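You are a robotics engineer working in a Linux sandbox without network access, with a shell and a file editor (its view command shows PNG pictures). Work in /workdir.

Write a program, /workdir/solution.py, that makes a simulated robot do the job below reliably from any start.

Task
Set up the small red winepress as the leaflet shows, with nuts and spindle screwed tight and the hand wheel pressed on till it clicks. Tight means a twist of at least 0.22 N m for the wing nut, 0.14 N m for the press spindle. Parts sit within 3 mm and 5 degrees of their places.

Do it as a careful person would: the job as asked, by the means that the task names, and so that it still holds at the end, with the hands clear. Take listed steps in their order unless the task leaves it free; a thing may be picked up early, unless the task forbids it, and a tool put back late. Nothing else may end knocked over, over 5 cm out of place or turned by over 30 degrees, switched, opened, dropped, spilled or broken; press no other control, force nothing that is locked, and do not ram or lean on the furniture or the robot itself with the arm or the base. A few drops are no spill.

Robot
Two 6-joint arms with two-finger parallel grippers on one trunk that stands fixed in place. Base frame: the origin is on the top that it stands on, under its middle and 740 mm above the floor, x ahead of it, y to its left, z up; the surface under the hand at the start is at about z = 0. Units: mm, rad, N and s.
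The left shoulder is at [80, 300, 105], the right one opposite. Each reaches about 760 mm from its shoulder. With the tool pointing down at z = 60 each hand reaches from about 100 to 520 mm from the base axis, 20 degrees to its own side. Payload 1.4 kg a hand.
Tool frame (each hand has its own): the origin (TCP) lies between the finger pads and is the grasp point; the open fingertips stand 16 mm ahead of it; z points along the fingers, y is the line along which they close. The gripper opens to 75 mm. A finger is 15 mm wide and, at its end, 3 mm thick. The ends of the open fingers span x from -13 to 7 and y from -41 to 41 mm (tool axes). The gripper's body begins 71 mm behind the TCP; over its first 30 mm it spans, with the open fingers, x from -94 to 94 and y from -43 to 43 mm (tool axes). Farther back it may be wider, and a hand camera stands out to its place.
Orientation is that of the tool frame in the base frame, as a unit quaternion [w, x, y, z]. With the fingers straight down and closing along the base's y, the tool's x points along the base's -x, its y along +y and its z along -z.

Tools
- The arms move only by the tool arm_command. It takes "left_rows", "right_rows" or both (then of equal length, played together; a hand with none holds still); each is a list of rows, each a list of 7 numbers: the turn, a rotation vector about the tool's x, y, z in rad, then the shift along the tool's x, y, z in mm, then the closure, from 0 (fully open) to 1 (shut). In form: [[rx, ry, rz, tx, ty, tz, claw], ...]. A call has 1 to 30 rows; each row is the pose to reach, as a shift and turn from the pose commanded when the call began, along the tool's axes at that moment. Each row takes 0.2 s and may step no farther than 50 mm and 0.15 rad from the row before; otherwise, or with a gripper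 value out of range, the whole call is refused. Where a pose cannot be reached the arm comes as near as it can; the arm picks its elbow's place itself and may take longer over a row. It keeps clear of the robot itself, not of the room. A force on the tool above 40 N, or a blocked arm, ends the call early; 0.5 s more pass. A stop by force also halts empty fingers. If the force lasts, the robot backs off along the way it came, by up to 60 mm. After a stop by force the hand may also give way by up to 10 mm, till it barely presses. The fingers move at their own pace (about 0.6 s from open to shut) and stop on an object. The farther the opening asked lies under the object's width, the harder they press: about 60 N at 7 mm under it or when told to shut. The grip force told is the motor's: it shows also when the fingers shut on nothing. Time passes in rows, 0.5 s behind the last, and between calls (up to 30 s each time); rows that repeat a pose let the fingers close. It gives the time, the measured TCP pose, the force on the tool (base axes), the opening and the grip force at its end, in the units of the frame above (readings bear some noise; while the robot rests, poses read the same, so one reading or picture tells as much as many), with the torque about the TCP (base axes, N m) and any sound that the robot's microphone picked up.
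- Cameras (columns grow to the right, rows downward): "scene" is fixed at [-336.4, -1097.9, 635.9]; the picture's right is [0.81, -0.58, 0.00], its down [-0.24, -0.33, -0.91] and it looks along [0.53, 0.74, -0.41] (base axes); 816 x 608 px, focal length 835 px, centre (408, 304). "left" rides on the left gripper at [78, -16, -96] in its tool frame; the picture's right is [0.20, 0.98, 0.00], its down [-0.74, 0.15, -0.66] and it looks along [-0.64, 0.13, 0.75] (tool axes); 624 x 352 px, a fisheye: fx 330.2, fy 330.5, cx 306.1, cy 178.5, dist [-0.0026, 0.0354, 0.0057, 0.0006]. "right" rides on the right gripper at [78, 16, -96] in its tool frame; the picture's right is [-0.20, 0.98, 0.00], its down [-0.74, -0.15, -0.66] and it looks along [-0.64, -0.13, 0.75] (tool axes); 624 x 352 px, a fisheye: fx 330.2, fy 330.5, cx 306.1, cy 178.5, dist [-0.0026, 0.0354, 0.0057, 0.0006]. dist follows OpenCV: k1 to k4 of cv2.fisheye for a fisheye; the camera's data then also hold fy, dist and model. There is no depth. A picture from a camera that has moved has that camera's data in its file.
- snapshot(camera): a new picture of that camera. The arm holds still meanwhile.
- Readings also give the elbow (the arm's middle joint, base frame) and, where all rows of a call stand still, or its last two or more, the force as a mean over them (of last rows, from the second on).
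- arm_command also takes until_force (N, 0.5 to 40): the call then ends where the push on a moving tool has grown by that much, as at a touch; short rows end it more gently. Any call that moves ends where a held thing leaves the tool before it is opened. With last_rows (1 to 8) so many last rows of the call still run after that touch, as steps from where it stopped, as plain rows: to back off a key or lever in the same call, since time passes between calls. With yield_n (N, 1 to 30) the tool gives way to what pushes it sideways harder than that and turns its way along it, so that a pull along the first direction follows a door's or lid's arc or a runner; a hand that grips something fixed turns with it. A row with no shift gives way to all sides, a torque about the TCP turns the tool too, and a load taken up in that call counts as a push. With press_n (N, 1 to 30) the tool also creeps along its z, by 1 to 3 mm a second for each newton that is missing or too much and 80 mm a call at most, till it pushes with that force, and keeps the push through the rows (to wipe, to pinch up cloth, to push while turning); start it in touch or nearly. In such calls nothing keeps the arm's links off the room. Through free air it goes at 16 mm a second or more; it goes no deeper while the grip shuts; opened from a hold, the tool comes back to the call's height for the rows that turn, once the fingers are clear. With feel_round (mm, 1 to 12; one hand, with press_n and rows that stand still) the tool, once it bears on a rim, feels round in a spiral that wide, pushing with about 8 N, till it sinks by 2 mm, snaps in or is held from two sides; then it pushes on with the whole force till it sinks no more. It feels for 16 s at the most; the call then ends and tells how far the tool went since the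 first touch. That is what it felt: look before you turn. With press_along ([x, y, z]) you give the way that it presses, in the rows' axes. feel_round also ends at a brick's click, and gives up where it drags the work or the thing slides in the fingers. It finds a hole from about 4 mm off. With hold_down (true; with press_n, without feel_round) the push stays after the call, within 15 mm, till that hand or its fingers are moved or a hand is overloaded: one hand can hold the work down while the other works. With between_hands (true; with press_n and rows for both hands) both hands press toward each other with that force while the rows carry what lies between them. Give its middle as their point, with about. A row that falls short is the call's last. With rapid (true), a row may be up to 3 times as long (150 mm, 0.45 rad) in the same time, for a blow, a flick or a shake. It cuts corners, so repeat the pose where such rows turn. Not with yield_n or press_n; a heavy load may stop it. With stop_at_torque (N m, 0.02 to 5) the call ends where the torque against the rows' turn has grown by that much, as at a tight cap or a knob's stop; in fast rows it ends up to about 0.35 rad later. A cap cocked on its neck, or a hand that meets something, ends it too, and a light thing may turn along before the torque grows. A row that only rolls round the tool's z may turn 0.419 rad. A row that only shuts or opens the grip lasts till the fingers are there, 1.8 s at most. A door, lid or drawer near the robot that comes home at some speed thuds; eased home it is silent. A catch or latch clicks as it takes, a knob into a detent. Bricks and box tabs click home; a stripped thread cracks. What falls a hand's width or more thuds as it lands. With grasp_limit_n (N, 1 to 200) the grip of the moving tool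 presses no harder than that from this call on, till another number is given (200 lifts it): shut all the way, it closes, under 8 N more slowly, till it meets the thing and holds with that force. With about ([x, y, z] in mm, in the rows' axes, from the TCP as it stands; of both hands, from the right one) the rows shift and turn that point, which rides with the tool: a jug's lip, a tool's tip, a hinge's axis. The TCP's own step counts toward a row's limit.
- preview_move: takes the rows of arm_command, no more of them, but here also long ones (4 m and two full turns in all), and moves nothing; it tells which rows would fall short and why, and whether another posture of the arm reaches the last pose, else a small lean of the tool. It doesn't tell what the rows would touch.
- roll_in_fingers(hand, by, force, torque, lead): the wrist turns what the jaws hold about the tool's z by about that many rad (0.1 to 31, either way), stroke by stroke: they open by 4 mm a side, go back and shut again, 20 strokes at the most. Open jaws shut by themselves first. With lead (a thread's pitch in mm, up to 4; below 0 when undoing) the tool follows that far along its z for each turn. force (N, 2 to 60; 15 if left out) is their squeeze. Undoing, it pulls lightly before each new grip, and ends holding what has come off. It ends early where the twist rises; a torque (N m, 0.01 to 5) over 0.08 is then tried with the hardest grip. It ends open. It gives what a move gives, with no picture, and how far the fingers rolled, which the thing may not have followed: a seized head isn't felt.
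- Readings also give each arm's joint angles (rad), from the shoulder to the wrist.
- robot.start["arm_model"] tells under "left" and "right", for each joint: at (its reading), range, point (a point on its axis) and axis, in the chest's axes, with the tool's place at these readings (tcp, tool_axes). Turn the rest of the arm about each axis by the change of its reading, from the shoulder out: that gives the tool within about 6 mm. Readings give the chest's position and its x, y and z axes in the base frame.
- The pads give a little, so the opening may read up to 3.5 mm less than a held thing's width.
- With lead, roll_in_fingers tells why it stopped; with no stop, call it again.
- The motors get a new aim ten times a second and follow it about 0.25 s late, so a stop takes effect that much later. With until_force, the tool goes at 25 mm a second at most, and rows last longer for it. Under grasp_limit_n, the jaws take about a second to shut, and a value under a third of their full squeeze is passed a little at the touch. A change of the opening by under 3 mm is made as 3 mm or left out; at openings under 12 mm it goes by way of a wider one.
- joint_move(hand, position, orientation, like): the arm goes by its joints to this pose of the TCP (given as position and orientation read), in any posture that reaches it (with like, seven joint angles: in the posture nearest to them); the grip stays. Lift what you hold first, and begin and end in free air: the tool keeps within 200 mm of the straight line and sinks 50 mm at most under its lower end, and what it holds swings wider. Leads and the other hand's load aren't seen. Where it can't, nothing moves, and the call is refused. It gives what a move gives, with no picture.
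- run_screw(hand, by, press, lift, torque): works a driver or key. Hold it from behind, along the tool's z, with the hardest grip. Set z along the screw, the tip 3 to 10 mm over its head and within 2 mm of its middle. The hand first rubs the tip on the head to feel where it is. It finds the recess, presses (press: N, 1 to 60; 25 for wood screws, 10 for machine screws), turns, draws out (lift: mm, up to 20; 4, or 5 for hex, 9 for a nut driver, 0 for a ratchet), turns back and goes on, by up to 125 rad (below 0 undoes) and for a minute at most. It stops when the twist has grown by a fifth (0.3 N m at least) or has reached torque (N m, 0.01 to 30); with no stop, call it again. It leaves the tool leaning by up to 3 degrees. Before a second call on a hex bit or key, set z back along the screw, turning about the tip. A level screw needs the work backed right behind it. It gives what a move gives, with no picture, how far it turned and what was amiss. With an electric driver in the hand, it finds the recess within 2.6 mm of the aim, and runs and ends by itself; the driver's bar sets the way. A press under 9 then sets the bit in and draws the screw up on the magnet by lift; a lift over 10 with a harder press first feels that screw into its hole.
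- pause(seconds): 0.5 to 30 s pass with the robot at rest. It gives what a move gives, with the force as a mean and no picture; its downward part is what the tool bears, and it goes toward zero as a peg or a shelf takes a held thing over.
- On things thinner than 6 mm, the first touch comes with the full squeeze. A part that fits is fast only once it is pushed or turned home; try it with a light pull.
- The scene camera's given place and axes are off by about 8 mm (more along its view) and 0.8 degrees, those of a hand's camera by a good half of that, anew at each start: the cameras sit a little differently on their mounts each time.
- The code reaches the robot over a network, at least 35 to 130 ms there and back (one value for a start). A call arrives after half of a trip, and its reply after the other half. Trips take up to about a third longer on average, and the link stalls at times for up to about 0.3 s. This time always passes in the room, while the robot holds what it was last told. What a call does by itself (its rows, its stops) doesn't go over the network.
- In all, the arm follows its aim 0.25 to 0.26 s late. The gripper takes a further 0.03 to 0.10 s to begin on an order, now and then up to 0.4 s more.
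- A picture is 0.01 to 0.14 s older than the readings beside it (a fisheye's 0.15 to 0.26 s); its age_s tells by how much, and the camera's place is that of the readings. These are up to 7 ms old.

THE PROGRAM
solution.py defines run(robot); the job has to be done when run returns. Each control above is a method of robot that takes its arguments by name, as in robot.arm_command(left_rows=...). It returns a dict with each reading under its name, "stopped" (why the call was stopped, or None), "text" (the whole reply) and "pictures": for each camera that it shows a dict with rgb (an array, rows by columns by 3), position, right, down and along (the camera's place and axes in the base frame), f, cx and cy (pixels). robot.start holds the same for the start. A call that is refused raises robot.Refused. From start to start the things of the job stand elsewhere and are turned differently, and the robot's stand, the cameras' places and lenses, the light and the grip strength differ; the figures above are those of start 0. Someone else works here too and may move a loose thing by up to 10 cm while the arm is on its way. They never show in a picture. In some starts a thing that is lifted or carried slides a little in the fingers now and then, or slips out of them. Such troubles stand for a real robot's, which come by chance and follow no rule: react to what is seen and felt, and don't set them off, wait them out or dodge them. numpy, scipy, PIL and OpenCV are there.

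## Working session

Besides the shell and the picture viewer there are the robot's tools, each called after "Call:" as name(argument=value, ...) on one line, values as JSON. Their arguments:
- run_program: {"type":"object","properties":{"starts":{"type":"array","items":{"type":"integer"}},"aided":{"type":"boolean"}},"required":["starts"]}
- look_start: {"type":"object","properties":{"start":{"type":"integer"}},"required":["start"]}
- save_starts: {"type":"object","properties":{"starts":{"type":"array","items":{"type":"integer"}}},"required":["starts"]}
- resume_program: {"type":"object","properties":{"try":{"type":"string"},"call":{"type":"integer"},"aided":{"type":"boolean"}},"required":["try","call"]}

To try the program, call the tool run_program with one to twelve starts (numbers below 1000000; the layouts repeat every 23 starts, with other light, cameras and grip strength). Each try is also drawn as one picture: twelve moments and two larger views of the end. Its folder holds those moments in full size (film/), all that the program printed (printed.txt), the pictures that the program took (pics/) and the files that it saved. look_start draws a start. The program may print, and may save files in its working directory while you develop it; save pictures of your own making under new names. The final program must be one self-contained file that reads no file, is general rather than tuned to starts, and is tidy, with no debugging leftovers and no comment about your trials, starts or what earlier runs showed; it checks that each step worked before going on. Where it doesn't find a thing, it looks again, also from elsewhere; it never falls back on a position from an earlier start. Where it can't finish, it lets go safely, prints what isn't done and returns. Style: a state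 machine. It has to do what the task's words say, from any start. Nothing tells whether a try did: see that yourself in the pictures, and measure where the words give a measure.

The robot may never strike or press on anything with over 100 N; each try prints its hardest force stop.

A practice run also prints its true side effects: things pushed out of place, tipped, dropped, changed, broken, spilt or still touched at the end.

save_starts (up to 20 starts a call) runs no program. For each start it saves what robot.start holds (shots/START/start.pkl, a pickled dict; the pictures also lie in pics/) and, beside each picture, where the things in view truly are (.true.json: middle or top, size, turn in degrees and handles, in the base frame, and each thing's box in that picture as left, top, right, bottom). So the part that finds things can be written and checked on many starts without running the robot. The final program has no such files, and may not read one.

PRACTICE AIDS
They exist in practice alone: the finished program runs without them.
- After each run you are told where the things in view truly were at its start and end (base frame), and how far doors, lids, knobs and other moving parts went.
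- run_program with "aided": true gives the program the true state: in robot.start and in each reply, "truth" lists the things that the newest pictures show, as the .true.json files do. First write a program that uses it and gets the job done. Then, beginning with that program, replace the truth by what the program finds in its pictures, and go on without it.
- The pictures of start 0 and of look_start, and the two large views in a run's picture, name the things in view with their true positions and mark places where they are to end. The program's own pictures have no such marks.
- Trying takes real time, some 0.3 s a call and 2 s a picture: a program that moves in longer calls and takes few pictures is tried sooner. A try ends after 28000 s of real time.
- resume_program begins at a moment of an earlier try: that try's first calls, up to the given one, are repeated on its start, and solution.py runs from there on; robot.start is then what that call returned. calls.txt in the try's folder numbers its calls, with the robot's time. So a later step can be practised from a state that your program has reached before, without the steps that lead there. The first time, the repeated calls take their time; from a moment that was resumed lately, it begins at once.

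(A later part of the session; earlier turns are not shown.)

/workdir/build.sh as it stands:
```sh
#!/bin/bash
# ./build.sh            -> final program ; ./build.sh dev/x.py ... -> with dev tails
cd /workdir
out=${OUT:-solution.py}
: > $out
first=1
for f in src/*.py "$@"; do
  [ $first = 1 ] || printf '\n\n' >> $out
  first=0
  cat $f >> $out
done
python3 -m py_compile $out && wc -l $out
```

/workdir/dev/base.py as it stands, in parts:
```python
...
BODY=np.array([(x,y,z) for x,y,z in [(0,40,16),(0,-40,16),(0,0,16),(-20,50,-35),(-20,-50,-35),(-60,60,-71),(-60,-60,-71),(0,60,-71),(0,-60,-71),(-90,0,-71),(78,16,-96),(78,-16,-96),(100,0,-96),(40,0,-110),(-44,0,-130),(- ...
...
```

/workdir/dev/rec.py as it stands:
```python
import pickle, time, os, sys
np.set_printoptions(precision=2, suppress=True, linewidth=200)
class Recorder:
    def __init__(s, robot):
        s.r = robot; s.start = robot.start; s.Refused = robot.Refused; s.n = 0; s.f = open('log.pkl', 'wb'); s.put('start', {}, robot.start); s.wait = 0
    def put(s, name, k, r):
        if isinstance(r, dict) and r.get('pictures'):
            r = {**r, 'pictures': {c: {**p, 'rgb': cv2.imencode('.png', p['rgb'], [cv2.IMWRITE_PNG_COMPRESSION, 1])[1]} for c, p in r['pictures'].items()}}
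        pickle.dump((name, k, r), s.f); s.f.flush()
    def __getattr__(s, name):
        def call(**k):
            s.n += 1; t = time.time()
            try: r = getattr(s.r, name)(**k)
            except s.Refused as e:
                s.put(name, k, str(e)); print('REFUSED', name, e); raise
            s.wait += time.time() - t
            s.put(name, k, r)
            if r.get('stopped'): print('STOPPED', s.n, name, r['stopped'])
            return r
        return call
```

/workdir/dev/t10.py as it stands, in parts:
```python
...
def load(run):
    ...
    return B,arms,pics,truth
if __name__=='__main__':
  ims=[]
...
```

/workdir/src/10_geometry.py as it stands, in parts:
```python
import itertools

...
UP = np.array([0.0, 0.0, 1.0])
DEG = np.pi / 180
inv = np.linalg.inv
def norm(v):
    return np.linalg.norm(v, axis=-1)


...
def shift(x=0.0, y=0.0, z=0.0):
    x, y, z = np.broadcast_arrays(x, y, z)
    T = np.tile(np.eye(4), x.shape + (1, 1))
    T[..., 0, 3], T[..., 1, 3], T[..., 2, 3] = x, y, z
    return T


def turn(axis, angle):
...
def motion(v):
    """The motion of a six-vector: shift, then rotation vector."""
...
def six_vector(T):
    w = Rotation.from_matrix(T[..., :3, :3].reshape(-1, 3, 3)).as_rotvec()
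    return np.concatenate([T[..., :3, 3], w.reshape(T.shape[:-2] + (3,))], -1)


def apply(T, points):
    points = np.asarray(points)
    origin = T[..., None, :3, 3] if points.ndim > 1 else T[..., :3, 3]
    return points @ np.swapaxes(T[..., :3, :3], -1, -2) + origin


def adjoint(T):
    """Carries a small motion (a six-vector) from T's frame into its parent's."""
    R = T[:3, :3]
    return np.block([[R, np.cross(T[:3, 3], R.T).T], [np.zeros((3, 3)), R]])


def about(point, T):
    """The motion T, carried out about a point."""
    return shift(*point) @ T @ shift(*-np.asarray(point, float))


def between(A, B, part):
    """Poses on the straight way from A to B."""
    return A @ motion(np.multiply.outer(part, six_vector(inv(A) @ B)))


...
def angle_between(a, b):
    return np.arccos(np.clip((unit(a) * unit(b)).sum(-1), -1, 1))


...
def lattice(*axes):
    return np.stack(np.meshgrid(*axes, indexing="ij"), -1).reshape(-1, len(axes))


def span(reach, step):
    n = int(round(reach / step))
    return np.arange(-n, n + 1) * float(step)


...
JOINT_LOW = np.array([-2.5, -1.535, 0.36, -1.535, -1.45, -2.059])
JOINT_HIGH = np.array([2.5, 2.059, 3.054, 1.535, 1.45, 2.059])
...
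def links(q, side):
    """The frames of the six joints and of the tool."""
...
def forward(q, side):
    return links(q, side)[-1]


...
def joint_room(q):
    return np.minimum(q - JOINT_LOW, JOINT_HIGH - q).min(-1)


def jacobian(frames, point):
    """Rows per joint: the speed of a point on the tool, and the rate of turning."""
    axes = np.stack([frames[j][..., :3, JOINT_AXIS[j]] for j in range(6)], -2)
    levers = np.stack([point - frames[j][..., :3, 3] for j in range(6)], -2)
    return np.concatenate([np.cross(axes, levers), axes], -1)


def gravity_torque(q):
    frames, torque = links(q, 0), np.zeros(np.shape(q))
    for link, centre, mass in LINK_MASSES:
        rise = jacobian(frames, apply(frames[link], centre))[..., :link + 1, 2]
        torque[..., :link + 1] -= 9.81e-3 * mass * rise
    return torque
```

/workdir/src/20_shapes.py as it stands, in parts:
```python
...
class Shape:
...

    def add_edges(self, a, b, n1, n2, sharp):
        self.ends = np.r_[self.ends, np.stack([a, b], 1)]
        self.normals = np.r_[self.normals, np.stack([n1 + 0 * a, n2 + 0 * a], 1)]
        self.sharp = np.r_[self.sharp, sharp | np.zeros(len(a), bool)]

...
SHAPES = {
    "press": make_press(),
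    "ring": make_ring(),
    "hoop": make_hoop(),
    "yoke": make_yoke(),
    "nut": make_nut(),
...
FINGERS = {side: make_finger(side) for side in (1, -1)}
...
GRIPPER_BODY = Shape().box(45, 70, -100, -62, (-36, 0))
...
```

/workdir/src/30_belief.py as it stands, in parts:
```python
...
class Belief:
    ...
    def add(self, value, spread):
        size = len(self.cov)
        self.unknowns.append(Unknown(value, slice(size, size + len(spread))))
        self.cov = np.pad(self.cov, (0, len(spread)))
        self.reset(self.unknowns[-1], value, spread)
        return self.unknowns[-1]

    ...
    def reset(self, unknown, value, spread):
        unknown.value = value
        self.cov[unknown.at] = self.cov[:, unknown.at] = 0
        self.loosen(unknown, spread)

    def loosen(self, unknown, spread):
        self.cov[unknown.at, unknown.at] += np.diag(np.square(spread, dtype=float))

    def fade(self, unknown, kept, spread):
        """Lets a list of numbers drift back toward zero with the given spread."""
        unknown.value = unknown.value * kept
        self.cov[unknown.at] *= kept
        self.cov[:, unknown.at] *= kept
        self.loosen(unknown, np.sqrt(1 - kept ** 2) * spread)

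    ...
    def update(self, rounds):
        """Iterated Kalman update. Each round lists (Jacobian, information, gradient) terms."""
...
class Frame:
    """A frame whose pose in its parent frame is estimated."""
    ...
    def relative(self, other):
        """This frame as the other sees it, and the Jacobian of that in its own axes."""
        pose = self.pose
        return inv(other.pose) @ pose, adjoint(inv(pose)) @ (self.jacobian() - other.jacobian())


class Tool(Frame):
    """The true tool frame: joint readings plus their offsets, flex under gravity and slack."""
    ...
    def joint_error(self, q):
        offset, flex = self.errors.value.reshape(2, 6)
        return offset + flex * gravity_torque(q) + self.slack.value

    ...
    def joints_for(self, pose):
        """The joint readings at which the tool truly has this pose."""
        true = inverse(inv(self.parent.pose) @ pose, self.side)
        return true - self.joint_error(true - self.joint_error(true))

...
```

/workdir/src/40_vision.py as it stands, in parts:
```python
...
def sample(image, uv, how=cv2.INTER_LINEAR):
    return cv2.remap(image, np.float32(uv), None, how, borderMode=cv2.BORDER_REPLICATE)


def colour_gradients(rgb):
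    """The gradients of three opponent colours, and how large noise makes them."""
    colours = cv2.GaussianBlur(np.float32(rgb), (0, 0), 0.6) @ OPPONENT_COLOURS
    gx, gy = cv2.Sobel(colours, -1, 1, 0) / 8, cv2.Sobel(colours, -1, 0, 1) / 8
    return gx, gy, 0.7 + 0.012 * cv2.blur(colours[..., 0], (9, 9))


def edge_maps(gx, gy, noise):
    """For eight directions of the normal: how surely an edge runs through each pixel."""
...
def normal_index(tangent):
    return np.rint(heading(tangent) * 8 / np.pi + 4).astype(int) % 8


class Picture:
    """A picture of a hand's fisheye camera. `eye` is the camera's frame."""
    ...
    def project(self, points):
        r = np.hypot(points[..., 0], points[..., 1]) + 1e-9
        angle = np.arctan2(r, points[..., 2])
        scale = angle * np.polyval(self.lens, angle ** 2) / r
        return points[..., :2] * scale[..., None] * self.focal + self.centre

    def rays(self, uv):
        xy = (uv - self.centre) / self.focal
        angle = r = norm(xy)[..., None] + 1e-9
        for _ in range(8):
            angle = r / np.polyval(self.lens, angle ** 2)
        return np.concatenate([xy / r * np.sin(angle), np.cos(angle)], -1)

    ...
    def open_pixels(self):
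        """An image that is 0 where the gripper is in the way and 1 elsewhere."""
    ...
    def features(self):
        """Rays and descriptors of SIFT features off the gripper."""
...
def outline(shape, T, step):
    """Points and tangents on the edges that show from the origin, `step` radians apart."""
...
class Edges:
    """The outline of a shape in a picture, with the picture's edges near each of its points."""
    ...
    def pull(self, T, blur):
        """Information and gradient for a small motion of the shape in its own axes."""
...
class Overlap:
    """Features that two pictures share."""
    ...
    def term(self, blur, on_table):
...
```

View /workdir/v/a.png

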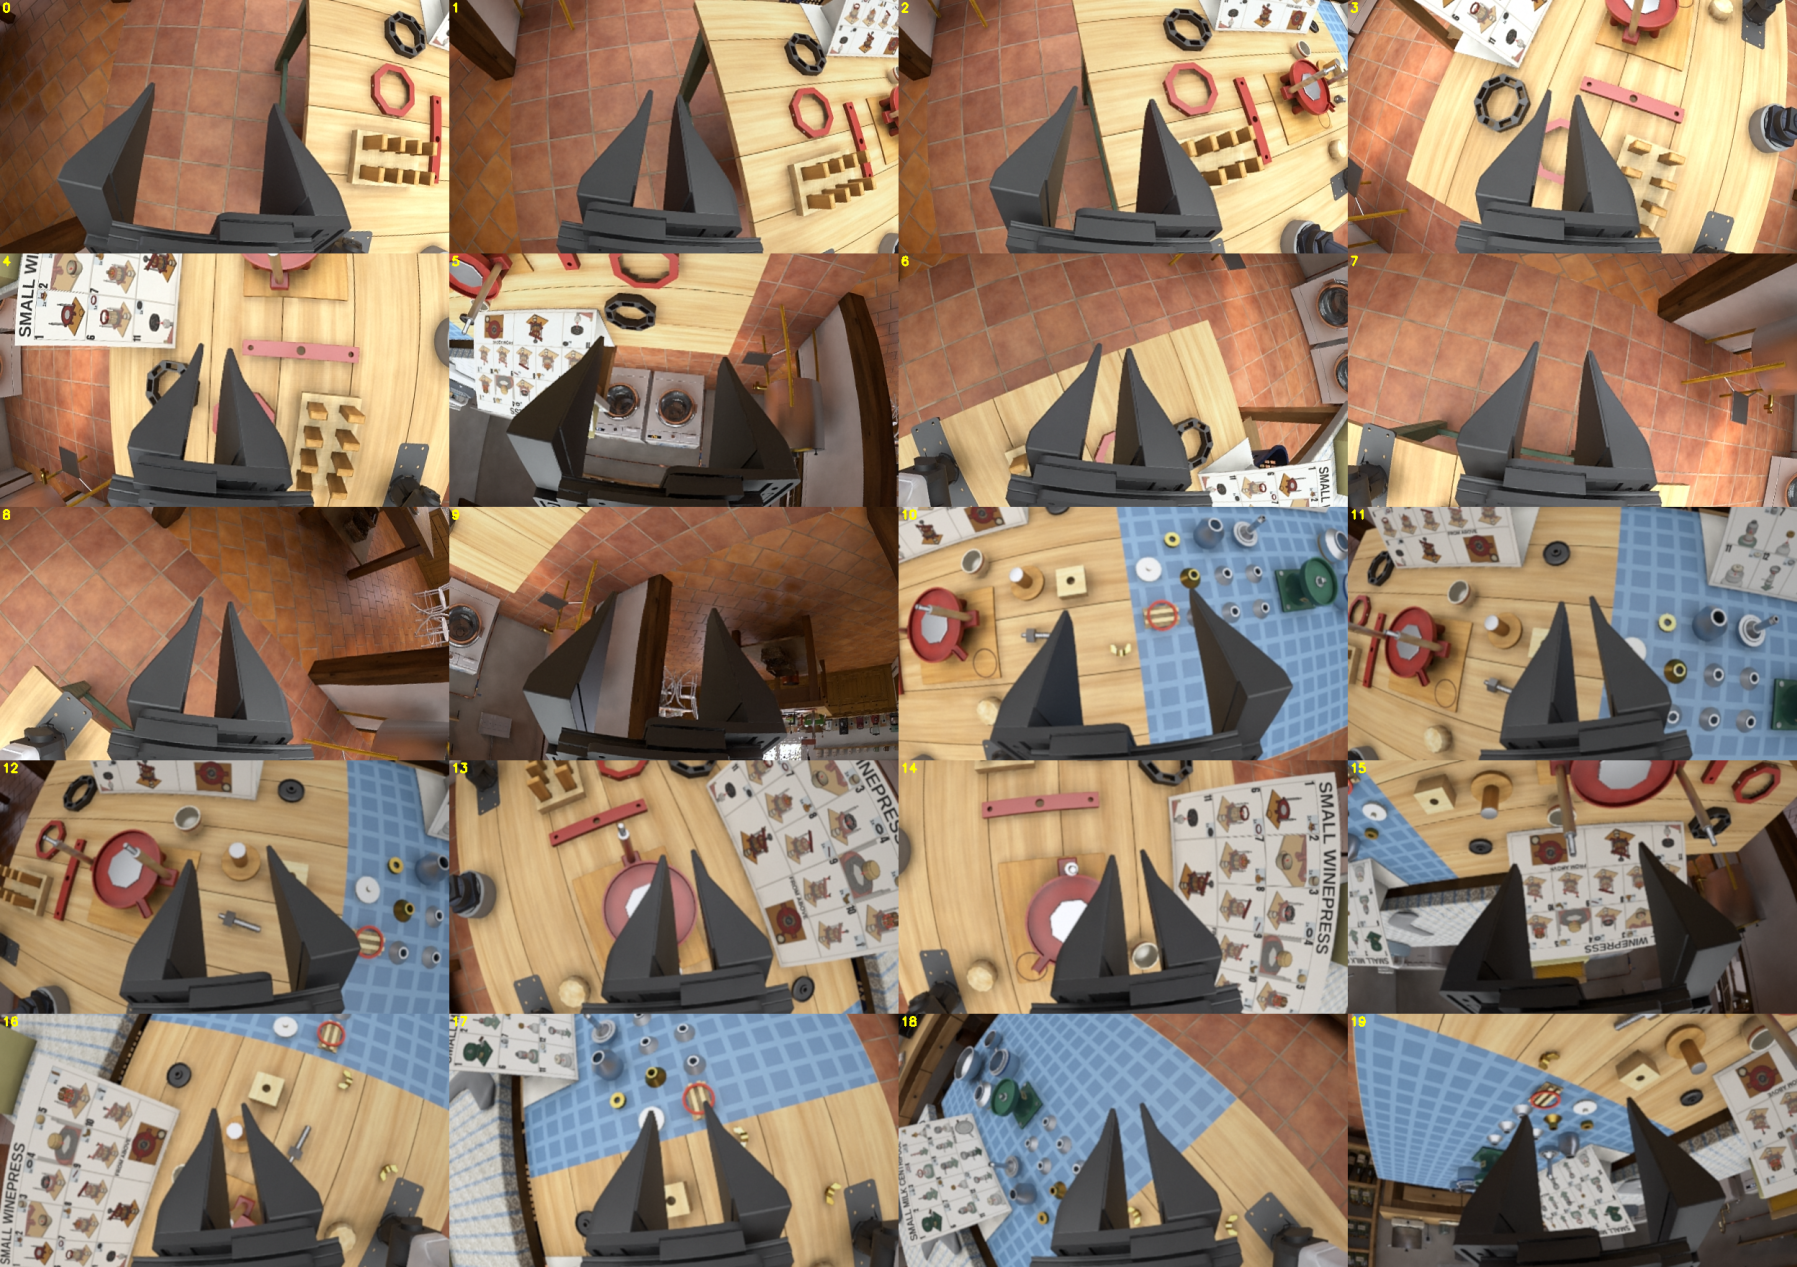

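```bash
cd /workdir && cat > src/50_search.py <<'E'
# ---------------------------------------------------------------------------
# Finding the table and the things on it
# ---------------------------------------------------------------------------

AREA = np.array([[20.0, -760.0], [780.0, 860.0]])
CELL = 2.0
LYING = turn(0, np.pi / 2)

# The ways in which a thing can rest on the table, each with the turn after which it looks the same.
RESTS = {
    "press": [(np.eye(4), 2 * np.pi)],
    "ring": [(np.eye(4), np.pi / 4)],
    "hoop": [(np.eye(4), np.pi / 4)],
    "yoke": [(np.eye(4), np.pi)],
    "rack": [(np.eye(4), np.pi)],
    "block": [(np.eye(4), np.pi / 2)],
    "beaker": [(np.eye(4), 0)],
    "parcel": [(np.eye(4), 0)],
    "plunger": [(np.eye(4), 0)],
    "wheel": [(np.eye(4), 0)],
    "nut": [(shift(z=8.3) @ LYING @ shift(z=-11), 2 * np.pi)],
    "spindle": [(shift(z=11.5) @ turn(0, 83 * DEG) @ turn(2, 30 * DEG) @ shift(z=-39), 2 * np.pi)],
    "stave": [(shift(z=6) @ turn(1, np.pi / 2) @ shift(z=-45), np.pi)],
}


def level_grid(low, high, step):
    x, y = (np.arange(a, b, step) for a, b in zip(low, high))
    return np.stack(np.broadcast_arrays(x[:, None], y[None], 0.0), -1)


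def table_plane(pictures):
    """The frame of the nearly level plane on which the pictures' textures agree best."""
    tile, heights = 10, span(40, 2)
    grid = level_grid((60, -700), (710, 800), 5)
    total, squares = np.zeros((2, len(heights)) + grid.shape[:2], np.float32)
    for picture in pictures:
        grey = np.float32(picture.rgb).sum(2)
        fine = cv2.GaussianBlur(grey, (0, 0), 1.0) - cv2.GaussianBlur(grey, (0, 0), 2.5)
        fine *= picture.open_pixels() / np.sqrt(cv2.GaussianBlur(fine ** 2, (0, 0), 5) + 9)
        into = inv(picture.eye.pose)
        under, level, over = (picture.project(apply(into, grid + z * UP)) for z in (-40, 0, 40))
        for k, u in enumerate(heights / 40):
            texture = sample(fine, level + u * (over - under) / 2 + u * u * ((over + under) / 2 - level))
            total[k] += texture
            squares[k] += texture ** 2
    rows, columns = np.array(grid.shape[:2]) // tile
    match = (total ** 2 - squares).reshape(len(heights), rows, tile, columns, tile).mean((2, 4))
    match = np.arcsinh(match.reshape(len(heights), -1))
    middles = grid.reshape(rows, tile, columns, tile, 3).mean((1, 3)).reshape(-1, 3) - [350, 0, -1]
    plane = np.zeros(3)
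    for steps in ((0.005, 0.003, 2), (0.001, 0.0006, 0.4)):
        planes = plane + lattice(span(12, 1), span(12, 1), span(12, 1)) * steps
        index = (planes @ middles.T - heights[0]) / 2
        scores = sum(np.interp(at, np.arange(len(heights)), m) for at, m in zip(index.T, match.T))
        plane = planes[scores.argmax()]
    return motion([350, 0, plane[2], plane[1], -plane[0], 0]) @ shift(x=-350)


class TopView:
    """The pictures laid onto level planes, on which level edges keep their true shape."""

    MARGIN = 90

    def __init__(self, pictures, area):
        self.pictures, self.low = pictures, area[0]
        self.grid = level_grid(*area, CELL)
        self.masks = [picture.open_pixels() for picture in pictures]
        self.slices = {}

    def layers(self, z):
        """Per picture: the window of cells that it shows, their colours and their weights."""
        for picture, mask in zip(self.pictures, self.masks):
            eye = picture.eye.pose
            into = inv(eye)
            coarse = self.grid[::8, ::8] + z * UP
            quality = ((eye[2, 3] - z) / norm(coarse - eye[:3, 3])).clip(0, 1)
            cells = np.argwhere((sample(mask, picture.project(apply(into, coarse))) > 0) & (quality > 0.5))
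            if not len(cells):
                continue
            window = tuple(slice(max(0, 8 * a - 8), 8 * b + 9) for a, b in zip(cells.min(0), cells.max(0)))
            points = self.grid[window] + z * UP
            uv = picture.project(apply(into, points))
            steep = ((eye[2, 3] - z) / norm(points - eye[:3, 3]) - 0.5).clip(0, 1)
            blur = max(0.3, 0.35 * CELL * picture.focal[0] / max(eye[2, 3] - z, 60))
            colours = sample(cv2.GaussianBlur(picture.rgb, (0, 0), blur), uv)
            yield window, colours, np.float32(2 * steep * sample(mask, uv))

    def edges(self, z):
        if z not in self.slices:
            total = np.zeros((8,) + self.grid.shape[:2], np.float32)
            weights = np.full(self.grid.shape[:2], 0.1, np.float32)
            for window, colours, weight in self.layers(z):
                gx, gy, noise = colour_gradients(colours)
                for k, edge in enumerate(edge_maps(gy, gx, noise)):
                    total[k][window] += weight * edge
                weights[window] += weight
            spread = [cv2.GaussianBlur(cv2.dilate(edge / weights, np.ones((2, 2))), (0, 0), 0.7) for edge in total]
            self.slices[z] = [np.pad(np.int8(100 * (edge - cv2.blur(edge, (15, 15)))), self.MARGIN)
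                              for edge in spread]
        return self.slices[z]

    def colours(self):
        total = np.zeros(self.grid.shape[:2] + (4,), np.float32) + [0, 0, 0, 1e-3]
        for window, colours, weight in self.layers(0):
            total[window] += np.dstack([colours * weight[..., None], weight])
        return total[..., :3] / total[..., 3:]

    def candidates(self, shape, rest, period, count):
        """The poses at which the shape's outline from above fits best."""
        far = turn(0, np.pi) @ shift(z=-3000) @ rest
        points, tangents = outline(shape, far, 2 / 3000)
        chosen = np.linspace(0, len(points) - 1, min(len(points), 70)).astype(int)
        points, tangents = apply(rest, points[chosen]), tangents[chosen] @ rest[:3, :3].T
        levels = np.array([6, 11, 16, 22, 26, 33, 39, 48, 60, 66, 96, 167, 192])
        levels = levels[np.abs(points[:, 2:] - levels).argmin(1)]
        rows, columns = self.grid.shape[:2]
        best, best_yaw = np.zeros((rows, columns), np.int16), np.zeros((rows, columns), np.float32)
        for yaw in np.linspace(0, period, int(period * norm(points[:, :2]).mean() / 2.5) + 2)[:-1]:
            score = np.zeros((rows, columns), np.int16)
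            cells = np.rint(apply(turn(2, yaw), points)[:, :2] / CELL).astype(int) + self.MARGIN
            for (i, j), k, z in zip(cells, normal_index(apply(turn(2, yaw), tangents)), levels):
                score += self.edges(z)[k][i:i + rows, j:j + columns]
            best_yaw[score > best] = yaw
            np.maximum(best, score, out=best)
        poses = []
        for _ in range(count):
            i, j = np.unravel_index(best.argmax(), best.shape)
            poses.append((best[i, j] / len(points), shift(*self.grid[i, j] - [1, 1, 0]) @ turn(2, best_yaw[i, j]) @ rest))
            best[max(0, i - 6):i + 7, max(0, j - 6):j + 7] = 0
        return poses
E
cat > dev/t11.py <<'E'
exec(open('/workdir/dev/t10.py').read().split("if __name__")[0])
def prep(run):
    t0=time.time();B,arms,pics,truth=load(run);F={p:p.features() for p in pics}
    ov=[Overlap(a,b,F) for a,b in itertools.combinations(pics,2)];ov=[o for o in ov if o.rays.shape[1]>=8]
    B.update([o.term(b,False) for o in ov] for b in (30,20,12,8,5,3,2,1,.7,.7));t1=time.time()
    T=table_plane(pics);print(six_vector(T)*[1,1,1,57,57,57],time.time()-t1)
    for base,_,_ in arms.values(): base.local.value=inv(T)@base.local.value
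    return B,arms,pics,truth
if __name__=='__main__':
  ims=[]
  for run in sys.argv[1:]:
    B,arms,pics,truth=prep(run);t0=time.time()
    top=TopView(pics,AREA);im=np.uint8(top.colours())[::-1,::-1,::-1].copy()
    for kind,rests in RESTS.items():
        c=top.candidates(SHAPES[kind],*rests[0],4);print(kind,[(round(s),*map(round,(T@inv(rests[0][0]))[:2,3])) for s,T in c],round(time.time()-t0,1))
        for s,T in c[:2 if kind=='nut' else 1]:
            p=(AREA[1]-(T@inv(rests[0][0]))[:2,3])/CELL;cv2.putText(im,kind,(int(p[1]),int(p[0])),0,.4,(255,0,255),1)
    print([(k[0].split()[-1],*k[1:]) for k in truth if 'stave' not in k[0].split()[-1]]);ims.append(im)
  grid(ims,1)
E
python3 dev/t11.py 007_start0 007_start2 007_start6
```

```text
[ 0.03 -0.01  2.9   0.14  0.8   0.  ] 0.7486751079559326
press [(26, 347, -109), (11, 519, -249), (11, 85, 323), (9, 347, -125)] 3.3
ring [(28, 515, 211), (16, 507, 377), (9, 333, -673), (9, 495, 221)] 3.8
hoop [(34, 509, 377), (22, 517, 207), (13, 491, 379), (12, 497, 393)] 4.3
yoke [(30, 383, 43), (19, 739, 261), (18, 739, 287), (18, 201, -323)] 4.5
rack [(25, 157, 361), (24, 157, 307), (24, 157, 291), (23, 157, 347)] 5.1
block [(58, 387, -411), (20, 365, -409), (16, 387, -429), (16, 299, 293)] 5.6
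beaker [(46, 493, -63), (34, 301, -567), (32, 219, -451), (29, 389, -555)] 6.1
parcel [(39, 301, -569), (37, 219, -453), (33, 499, -63), (33, 479, -379)] 6.1
plunger [(36, 387, -291), (20, 461, -699), (14, 389, -551), (13, 299, -571)] 6.5
wheel [(44, 397, -561), (34, 373, -643), (34, 487, -375), (30, 303, -573)] 6.5
nut [(26, 449, -621), (25, 571, -465), (24, 463, -613), (21, 463, -627)] 6.6
spindle [(15, 309, -641), (15, 283, -377), (13, 275, -641), (13, 725, -401)] 6.8
stave [(35, 443, 53), (33, 421, 49), (31, 323, 35), (31, 345, 37)] 6.9
[('beaker', 502.0, -65.0), ('ring', 523.0, 207.0), ('hoop', 518.0, 374.0), ('parcel', 224.0, -451.0), ('plunger', 394.0, -291.0), ('yoke', 390.0, 43.0), ('nut', 575.0, -464.0), ('nut', 475.0, -278.0)]
[ 0.01  0.   -0.45 -0.17  0.51  0.  ] 0.7070608139038086
press [(28, 355, 237), (10, 361, 659), (9, 153, 317), (9, 471, 659)] 3.2
ring [(32, 397, 533), (18, 629, 615), (11, 419, 531), (10, 613, 611)] 3.7
hoop [(32, 635, 617), (24, 399, 533), (16, 619, 615), (12, 417, 533)] 4.2
yoke [(39, 355, 415), (25, 375, 421), (23, 339, 411), (22, 389, 425)] 4.4
rack [(22, 595, -445), (21, 595, -473), (20, 275, 433), (20, 241, 605)] 5.0
block [(52, 423, -55), (18, 67, 789), (17, 119, 787), (16, 109, 735)] 5.5
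beaker [(49, 489, 311), (32, 309, -241), (29, 449, -753), (28, 577, -39)] 5.9
parcel [(36, 495, 307), (29, 311, -233), (28, 581, -39), (26, 465, -451)] 5.9
plunger [(32, 495, 117), (22, 395, 533), (17, 465, -357), (14, 65, 363)] 6.3
wheel [(41, 405, -215), (31, 377, 53), (27, 379, -301), (26, 299, -377)] 6.3
nut [(26, 479, -183), (25, 289, -377), (22, 457, -271), (22, 289, -451)] 6.4
spindle [(14, 317, -303), (13, 333, 537), (13, 355, 581), (12, 445, 489)] 6.6
stave [(35, 413, 431), (33, 395, 427), (31, 299, 399), (31, 319, 405)] 6.6
[('beaker', 490.0, 313.0), ('ring', 395.0, 537.0), ('hoop', 632.0, 621.0), ('parcel', 579.0, -34.0), ('plunger', 493.0, 121.0), ('yoke', 354.0, 420.0), ('nut', 478.0, -177.0), ('nut', 258.0, 33.0), ('spindle', 415.0, -97.0)]
[ 0.03 -0.01  6.5   0.14  0.8   0.  ] 0.7215425968170166
press [(26, 349, -165), (10, 705, -407), (10, 611, -445), (9, 349, -179)] 2.7
ring [(29, 559, 129), (17, 409, 185), (10, 543, 147), (8, 407, 203)] 3.2
hoop [(32, 409, 179), (20, 561, 127), (13, 399, 193), (11, 391, 179)] 3.6
yoke [(34, 313, 41), (20, 329, 41), (20, 293, 41), (19, 343, 41)] 3.8
rack [(25, 167, 299), (24, 293, 199), (23, 255, 201), (21, 161, -295)] 4.4
block [(49, 387, -461), (18, 365, -461), (17, 141, 357), (16, 165, 357)] 4.8
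beaker [(43, 471, -253), (35, 299, -611), (22, 561, -441), (22, 261, -275)] 5.2
parcel [(39, 299, -617), (31, 475, -249), (30, 569, -443), (24, 389, -605)] 5.2
plunger [(35, 407, -367), (16, 579, -449), (15, 453, -747), (14, 69, 269)] 5.6
wheel [(38, 395, -611), (35, 579, -443), (31, 369, -693), (30, 301, -623)] 5.6
nut [(25, 445, -667), (24, 117, -399), (23, 367, -675), (23, 459, -663)] 5.7
spindle [(15, 295, -385), (14, 231, 361), (13, 307, -687), (12, 611, 167)] 5.8
stave [(36, 371, 41), (35, 349, 41), (34, 275, 41), (33, 253, 41)] 5.9
[('beaker', 478.0, -249.0), ('ring', 562.0, 134.0), ('hoop', 410.0, 184.0), ('parcel', 164.0, -254.0), ('plunger', 413.0, -365.0), ('yoke', 313.0, 44.0), ('nut', 121.0, -400.0), ('nut', 255.0, -535.0)]
```

View /workdir/v/a.png

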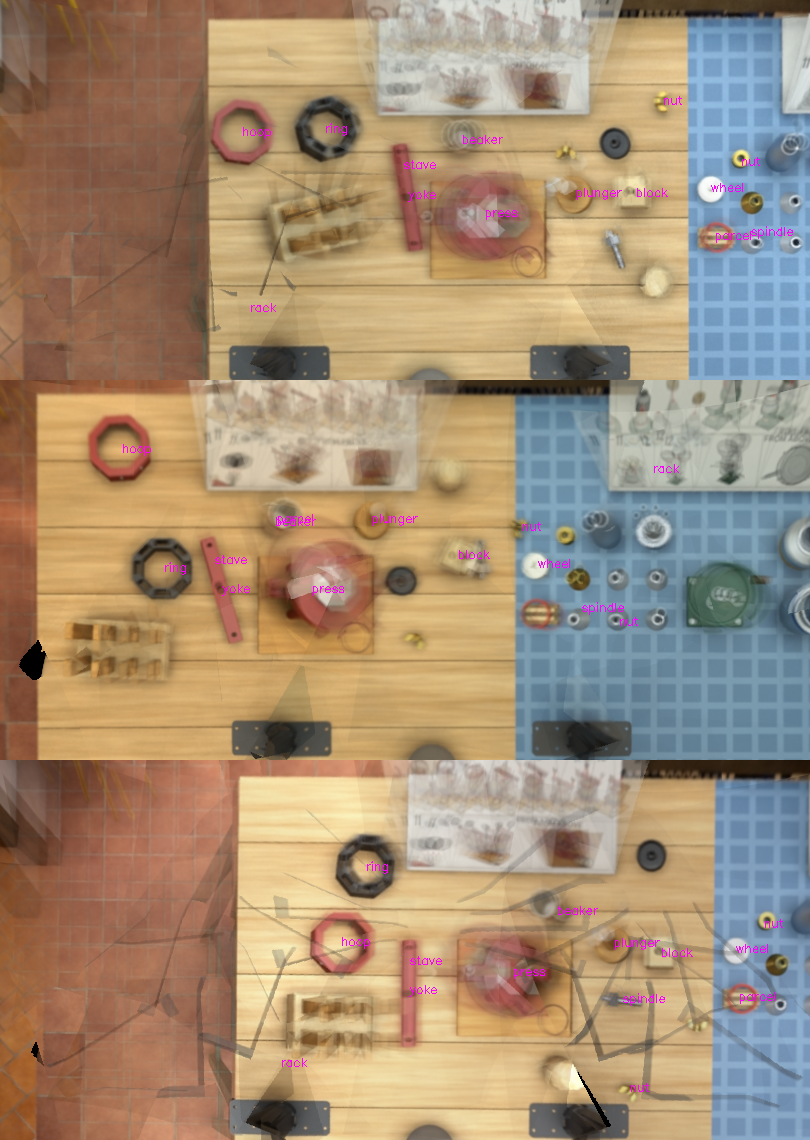

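```bash
cd /workdir && python3 - <<'E'
s=open('src/30_belief.py').read()
s=s.replace('''    def loosen(self, unknown, spread):
        self.cov[unknown.at, unknown.at] += np.diag(np.square(spread, dtype=float))
''','''    def loosen(self, unknown, spread):
        """Adds doubt: standard deviations, or a matrix whose columns are independent errors."""
        root = np.diag(spread) if np.ndim(spread) == 1 else spread
        self.cov[unknown.at, unknown.at] += root @ root.T
''')
s+='''

class Thing(Frame):
    """A part, lying on the table, seated on another part or held by a tool."""

    def __init__(self, belief, kind):
        super().__init__(belief, None, belief.add(np.eye(4), np.zeros(6)))
        self.kind, self.shape = kind, SHAPES[kind]
        self.known = self.seated = False

    def errors(self, spread, axes):
        """Errors along and about the given axes through the thing's middle, in its own frame."""
        pose = self.pose
        frame = np.array(axes)
        frame[:3, 3] = apply(pose, self.shape.middle)
        return adjoint(inv(pose) @ frame) * spread

    def put(self, pose, spread, parent=None, axes=np.eye(4)):
        self.parent, self.known = parent, True
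        self.local.value = inv(parent.pose) @ pose if parent else pose
        self.belief.reset(self.local, self.local.value, self.errors(spread, axes))

    def loosen(self, spread, axes=np.eye(4)):
        self.belief.loosen(self.local, self.errors(spread, axes))
'''
open('src/30_belief.py','w').write(s)
s=open('src/20_shapes.py').read()
s=s.replace('''    def add_edges(self''','''    @functools.cached_property
    def middle(self):
        return (self.ends.min((0, 1)) + self.ends.max((0, 1))) / 2

    @functools.cached_property
    def radius(self):
        return norm(self.ends - self.middle).max()

    def add_edges(self''')
open('src/20_shapes.py','w').write(s)
s=open('src/10_geometry.py').read()
s=s.replace('import itertools','import functools\nimport itertools')
open('src/10_geometry.py','w').write(s)
E
cat > src/60_arm.py <<'E'
# ---------------------------------------------------------------------------
# Driving a soft arm with friction
# ---------------------------------------------------------------------------

FULL_OPENING = 75.0
STIFFNESS = np.array([80.0, 80.0, 80.0, 10.0, 10.0, 10.0]) * 1000
SLACK = np.array([0.12, 0.12, 0.15, 0.2, 0.2, 0.2]) * DEG
READING_NOISE = np.full(6, 0.03 * DEG)
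MOUNTS = {1: motion([78, -16, -96, -0.599, -0.488, 1.304]), -1: motion([78, 16, -96, -0.516, -0.633, 1.690])}
NO_PUSH = np.zeros(6)


class Trouble(Exception):
    """Something didn't go as it should; the state machine decides what follows."""


def paced(path, speed):
    """Rows along a joint path, at about `speed` mm a row, eased at both ends."""
    poses = forward(path, 0)
    steps = six_vector(inv(poses[:-1]) @ poses[1:])
    way = np.r_[0, np.cumsum(np.maximum(norm(steps[:, :3]), 330 * norm(steps[:, 3:])) + 1e-6)]
    rows = int(way[-1] / speed) + 4
    rates = np.minimum(1, np.minimum(np.arange(1, rows + 1) / 2, np.arange(rows, 0, -1) ** 1.5 / 8))
    at = way[-1] * np.cumsum(rates) / rates.sum()
    return np.stack([np.interp(at, way, joint) for joint in path.T], 1)


class Friction:
    """Learns how far each joint's aim has to lead the joint: friction, sag and the load's weight."""

    def __init__(self):
        self.belief = Belief()
        band, growth = np.array([0.22, 0.3, 0.3, 0.4, 0.4, 0.3]), np.array([0, 0.1, 0.07, 0.1, 0.1, 0.1])
        self.model = self.belief.add(np.r_[band, growth, np.zeros(12)] * DEG,
                                     np.repeat([0.12, 0.04, 0.15, 0.06], 6) * DEG)
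        self.weight = self.belief.add(np.zeros(1), [0.0])

    def terms(self, q, direction):
        load = gravity_torque(q)
        factors = np.stack([direction, direction * np.abs(load), np.ones_like(q), load], -2)
        frames = links(q, 0)
        lift = jacobian(frames, frames[-1][..., :3, 3])[..., 2] / STIFFNESS
        return np.concatenate([factors[..., k, None, :] * np.eye(6) for k in range(4)] + [lift[..., None]], -1)

    def lead(self, q, direction):
        return self.terms(q, direction + 0 * q) @ np.r_[self.model.value, self.weight.value]

    def learn(self, q, direction, lead):
        weight = np.diag(np.where(np.abs(direction) > 0.99, 1 / (0.2 * DEG) ** 2, 1 / (0.7 * DEG) ** 2))
        surprise = np.clip(lead - self.lead(q, direction), -3 * DEG, 3 * DEG)
        self.belief.loosen(self.model, np.repeat([0.01, 0, 0.04, 0], 6) * DEG)
        self.belief.update([[(self.terms(q, direction), weight, weight @ surprise)]])

    def expect_load(self, spread):
        self.belief.reset(self.weight, np.zeros(1), [spread])


class Arm:
    def __init__(self, robot, belief, hand):
        self.robot, self.belief, self.hand = robot, belief, hand
        self.side = 1 if hand == "left" else -1
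        base = Frame(belief, None, belief.add(np.eye(4), [8, 8, 8, 0.03, 0.03, 0.03]))
        flex, flex_spread = np.array([[0, 0.7, 0.95, 7, 13, 13], [0.1, 0.4, 0.4, 2, 3, 4]]) / 1000
        errors = belief.add(np.r_[np.zeros(6), flex], np.r_[np.full(6, 0.035), flex_spread])
        self.tool = Tool(base, self.side, errors, belief.add(np.zeros(6), SLACK), self.joints(robot.start))
        self.eye = Frame(belief, self.tool, belief.add(MOUNTS[self.side], [3, 3, 5, 0.006, 0.006, 0.006]))
        self.friction = Friction()
        self.reply, self.held, self.claw = robot.start, None, 0.0
        self.forget_aim()

    q = property(lambda self: self.tool.q)
    pose = property(lambda self: self.tool.pose)
    opening = property(lambda self: self.reply[self.hand + "_opening"])

    def joints(self, reply):
        q = np.array(reply[self.hand + "_joint angles"], float)[[0, 1, 3, 4, 5, 6]]
        return (q - [0, 0, 0, 0, np.pi / 2, 0]) * [-self.side, 1, 1, 1, -self.side, -self.side]

    def read(self, reply):
        q = self.joints(reply)
        self.belief.fade(self.tool.slack, np.exp(-norm(q - self.q) / 1.5), SLACK)
        self.belief.loosen(self.tool.slack, READING_NOISE)
        self.reply, self.tool.q = reply, q

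    def forget_aim(self):
        """Rows count from the commanded pose; after a stop that is only known roughly."""
        self.aim, self.aim_known, self.direction = self.q, False, np.zeros(6)

    def fix_aim(self):
        """In free air, a joint move makes the commanded pose known again."""
        if self.aim_known:
            return
        aim = np.clip(self.aim, JOINT_LOW + 0.02, JOINT_HIGH - 0.02)
        pose = forward(aim, self.side)
        x, y, z, w = Rotation.from_matrix(pose[:3, :3]).as_quat().tolist()
        try:
            self.read(self.robot.joint_move(hand=self.hand, position=pose[:3, 3].tolist(), orientation=[w, x, y, z]))
            self.aim, self.aim_known = aim, True
        except self.robot.Refused:
            pass

    def send(self, aims, **options):
        """Plays joint aims as rows, split where a step or a call would be too long."""
        aims = np.r_[[self.aim], np.clip(aims, JOINT_LOW + 0.005, JOINT_HIGH - 0.005)]
        poses = forward(aims, self.side)
        steps = six_vector(inv(poses[:-1]) @ poses[1:])
        parts = np.maximum(norm(steps[:, :3]) / 46, norm(steps[:, 3:]) / 0.14).astype(int) + 1
        aims = np.concatenate([np.linspace(a, b, n + 1)[1:] for a, b, n in zip(aims, aims[1:], parts)])
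        for chunk in np.array_split(aims, -(-len(aims) // 30)):
            steps = six_vector(inv(forward(self.aim, self.side)) @ forward(chunk, self.side))
            rows = np.c_[steps[:, 3:], steps[:, :3], np.full(len(steps), self.claw)].tolist()
            try:
                reply = self.robot.arm_command(**{self.hand + "_rows": rows}, **options)
            except self.robot.Refused as refusal:
                raise Trouble(f"a move of the {self.hand} arm was refused: {refusal}")
            self.read(reply)
            self.aim = chunk[-1]
            if reply["stopped"] or any("out of reach" in key for key in reply):
                self.forget_aim()
                raise Trouble(f"the {self.hand} arm stopped short: {reply['stopped'] or 'out of reach'}")

    def lead_for(self, rows, push=NO_PUSH, point=None):
        """The aims that take the joints along the rows while the tool exerts `push` at `point`."""
        directions, last = [], self.q
        for q in rows:
            self.direction = np.clip(self.direction + (q - last) / (0.08 * DEG), -1, 1)
            directions.append(self.direction)
            last = q
        frames = self.tool.parent.pose @ np.array(links(rows + self.tool.joint_error(rows), self.side))
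        at = frames[-1][:, :3, 3] if point is None else apply(frames[-1], point)
        torque = np.einsum("rjk,rk->rj", jacobian(frames, at), push + np.zeros((len(rows), 6)))
        return rows + self.friction.lead(rows, np.array(directions)) + torque / STIFFNESS

    def follow(self, path, speed=32, free=True):
        """Runs along a joint path. In free air, the arm's lag at the end is learnt from."""
        rows = paced(np.r_[[self.q], path], speed)
        self.send(self.lead_for(np.r_[rows, rows[-1:]]))
        if free:
            self.friction.learn(self.q, self.direction, self.aim - self.q)

    def straight(self, pose, start=None):
        """The joint path on which the tool goes straight to a pose."""
        return self.tool.joints_for(between(self.pose if start is None else start, pose, np.linspace(0, 1, 13)[1:]))

    def grip(self, opening, force=200):
        self.claw = float(np.clip(1 - opening / FULL_OPENING, 0, 1))
        self.send([self.aim] * 2, grasp_limit_n=force)

    def snapshot(self, eye=None):
        data = self.robot.snapshot(camera=self.hand)["pictures"][self.hand]
        return Picture(data, eye or self.eye, self.opening)
E
cat > src/70_scene.py <<'E'
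# ---------------------------------------------------------------------------
# The scene: both arms and all things, kept up to date from pictures
# ---------------------------------------------------------------------------

# Postures of the left arm (mirrored for the right) whose pictures cover its side of the table.
SURVEY = np.array([
    [1.3, -0.15, 1.5, 1.4, 0.7, -1.9], [1.1, 0.2, 1.35, 1.3, 0.95, -1.85], [1.05, -0.35, 1.85, 1.4, 0.95, -1.85],
    [0.05, -0.1, 1.55, 1.25, 0.8, -1.8], [-0.35, 0.1, 1.25, 1.3, 0.45, -1.8], [-0.2, -0.4, 1.55, 1.45, 0, 0],
    [-0.35, -0.2, 1.55, 1.45, -0.8, 1.85], [0.25, -0.1, 1.65, 1.3, -0.85, 1.8], [-0.3, -0.55, 1.85, 1.45, -0.9, 1.8]])
SURVEY_OPENINGS = (75, 15, 45, 15, 15, 75, 15, 30, 15)
PARK = np.array([0.6, -0.5, 1.6, 1.35, 0, 0])
ON_TABLE = np.array([1, 1, 0.02, 2e-4, 2e-4, 0.02])
COARSE_TO_FINE = ((12, 5), (8, 2.5), (4, 1.3), (3, 0.8))


def mirrored(q, side):
    return q * [side, 1, 1, 1, side, side]


class Sighting:
    """A shape that is fixed to a frame, as one picture shows it."""

    def __init__(self, picture, frame, shape, screens, reach, offset=np.eye(4)):
        self.picture, self.frame, self.offset = picture, frame, offset
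        self.edges = Edges(picture, shape, self.pose, screens, reach)

    @property
    def pose(self):
        return inv(self.picture.eye.pose) @ self.frame.pose @ self.offset

    def term(self, blur):
        T, G = self.frame.relative(self.picture.eye)
        return (adjoint(inv(self.offset)) @ G, *self.edges.pull(T @ self.offset, blur))


class Scene:
    def __init__(self, robot):
        self.belief = Belief()
        self.arms = [Arm(robot, self.belief, hand) for hand in ("left", "right")]
        counts = dict.fromkeys(SHAPES, 1) | {"stave": 8, "nut": 2}
        self.things = [Thing(self.belief, kind) for kind, count in counts.items() for _ in range(count)]

    def all(self, kind):
        return [thing for thing in self.things if thing.kind == kind]

    def one(self, kind):
        return self.all(kind)[0]

    def fit(self, sightings, schedule):
        """Updates the belief from the sightings that `sightings(reach)` makes, coarse to fine."""
        def rounds():
            for reach, blur in schedule:
                seen = [sighting for sighting in sightings(reach) if sighting.edges.count > 3]
                for _ in range(3):
                    yield [sighting.term(blur) for sighting in seen]
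        self.belief.update(rounds())

    def sightings(self, pictures, things, reach):
        known = [thing for thing in self.things if thing.known]
        poses = np.array([thing.pose for thing in known])
        for picture in pictures:
            seen = inv(picture.eye.pose) @ poses
            middles = np.array([apply(T, thing.shape.middle) for T, thing in zip(seen, known)])
            cones = np.arcsin(np.minimum(1, [thing.shape.radius for thing in known] / norm(middles)))
            for k, thing in enumerate(known):
                if thing in things and angle_between(middles[k], UP) < 1.0 + cones[k]:
                    near = np.flatnonzero(angle_between(middles, middles[k]) < cones + cones[k])
                    screens = [apply(seen[j], known[j].shape.triangles) for j in near if j != k]
                    yield Sighting(picture, thing, thing.shape, [picture.gripper] + screens, reach)

    def finger_sightings(self, pictures, reach):
        for picture, side in itertools.product(pictures, (1, -1)):
            others = np.r_[GRIPPER_BODY.triangles, FINGERS[-side].triangles - [0, side * picture.opening / 2, 0]]
            screens = [apply(inv(picture.eye.local.value), others)]
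            yield Sighting(picture, picture.eye.parent, FINGERS[side], screens, reach, shift(y=side * picture.opening / 2))

    def survey(self):
        """Takes pictures from above with both hands. Each keeps the arm's slack at its moment."""
        for arm in self.arms:
            arm.fix_aim()
            part = np.linspace(0, 1, 9)[1:]
            lean = turn(2, arm.q[0]) @ turn(1, -0.55 * part) @ turn(2, -arm.q[0])
            lift = shift(z=(270 - arm.pose[2, 3]) * part) @ about(arm.pose[:3, 3], lean) @ arm.pose
            arm.follow(np.r_[arm.tool.joints_for(lift), [mirrored(PARK, arm.side)]])
        pictures = []
        for arm in self.arms:
            for q, opening in zip(mirrored(SURVEY, arm.side), SURVEY_OPENINGS):
                arm.claw = 1 - opening / FULL_OPENING
                arm.follow(np.linspace(arm.q, q, 30))
                tool = Tool(arm.tool.parent, arm.side, arm.tool.errors, self.belief.add(np.zeros(6), SLACK), arm.q)
                pictures.append(arm.snapshot(Frame(self.belief, tool, arm.eye.local)))
            arm.follow(np.linspace(arm.q, mirrored(PARK, arm.side), 30))
        return pictures
E
cat > dev/e5.py <<'E'
def run(robot):
    Scene(Recorder(robot)).survey()
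E
./build.sh dev/rec.py dev/e5.py && python3 - <<'E'
exec(open('/workdir/dev/load.py').read())
exec(open('/workdir/dev/base.py').read().split('BODY=')[1].join(['BODY=','']).split('def clear')[0])
S=np.r_[[PARK],SURVEY,[PARK]]
for a,b in zip(S,S[1:]):
    P=apply(forward(np.linspace(a,b,30),1),BODY);print(P[...,2].min().round(),P[...,0].max().round(),forward(b,1)[:3,3].round(),links(b,1)[2][:3,3].round())
class R: 
    class Refused(Exception): pass
for s in (0,1,21):
    r=R();r.start=pickle.load(open(f'/workdir/shots/{s}/start.pkl','rb'));sc=Scene(r)
    for arm in sc.arms:
        part = np.linspace(0, 1, 9)[1:]
        lean = turn(2, arm.q[0]) @ turn(1, -0.55 * part) @ turn(2, -arm.q[0])
        lift = shift(z=(270 - arm.pose[2, 3]) * part) @ about(arm.pose[:3, 3], lean) @ arm.pose
        print(joint_room(arm.tool.joints_for(lift)),arm.friction.lead(arm.q,np.ones(6))/DEG,gravity_torque(arm.q))
E
```

```text
1138 solution.py
255.0 314.0 [270. 539. 322.] [ 55. 281. 366.]
267.0 394.0 [369. 555. 302.] [ 93. 365. 364.]
267.0 394.0 [305. 406. 301.] [ 25. 239. 353.]
267.0 419.0 [374. 166. 317.] [ 54. 300. 368.]
276.0 432.0 [377.  66. 304.] [104. 284. 368.]
252.0 432.0 [258. 260. 274.] [-21. 316. 348.]
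245.0 395.0 [354. 351. 330.] [ 30. 311. 364.]
266.0 396.0 [304. 520. 290.] [ 54. 298. 368.]
266.0 372.0 [265. 401. 324.] [-53. 335. 330.]
245.0 308.0 [228. 415. 288.] [-28. 240. 337.]
[0.16 0.17 0.17 0.18 0.18 0.19 0.19 0.2 ] [0.22 1.2  0.67 0.41 0.4  0.3 ] [ 0.    8.95  5.3  -0.09 -0.01  0.  ]
[0.12 0.13 0.14 0.14 0.15 0.16 0.17 0.17] [0.22 1.21 0.67 0.41 0.4  0.3 ] [ 0.    9.08  5.26 -0.11  0.01 -0.  ]
[0.25 0.26 0.26 0.27 0.27 0.28 0.29 0.29] [0.22 1.16 0.68 0.4  0.41 0.3 ] [ 0.    8.58  5.4  -0.    0.08 -0.  ]
[0.13 0.15 0.16 0.17 0.19 0.2  0.22 0.24] [0.22 1.18 0.67 0.4  0.4  0.3 ] [ 0.    8.8   5.3  -0.04  0.01 -0.  ]
[0.16 0.16 0.17 0.17 0.18 0.19 0.19 0.2 ] [0.22 1.2  0.67 0.41 0.4  0.3 ] [ 0.    8.98  5.3  -0.08 -0.01  0.  ]
[0.21 0.21 0.2  0.19 0.19 0.19 0.19 0.19] [0.22 0.89 0.67 0.41 0.41 0.3 ] [ 0.    5.91  5.35 -0.06 -0.07  0.  ]
```

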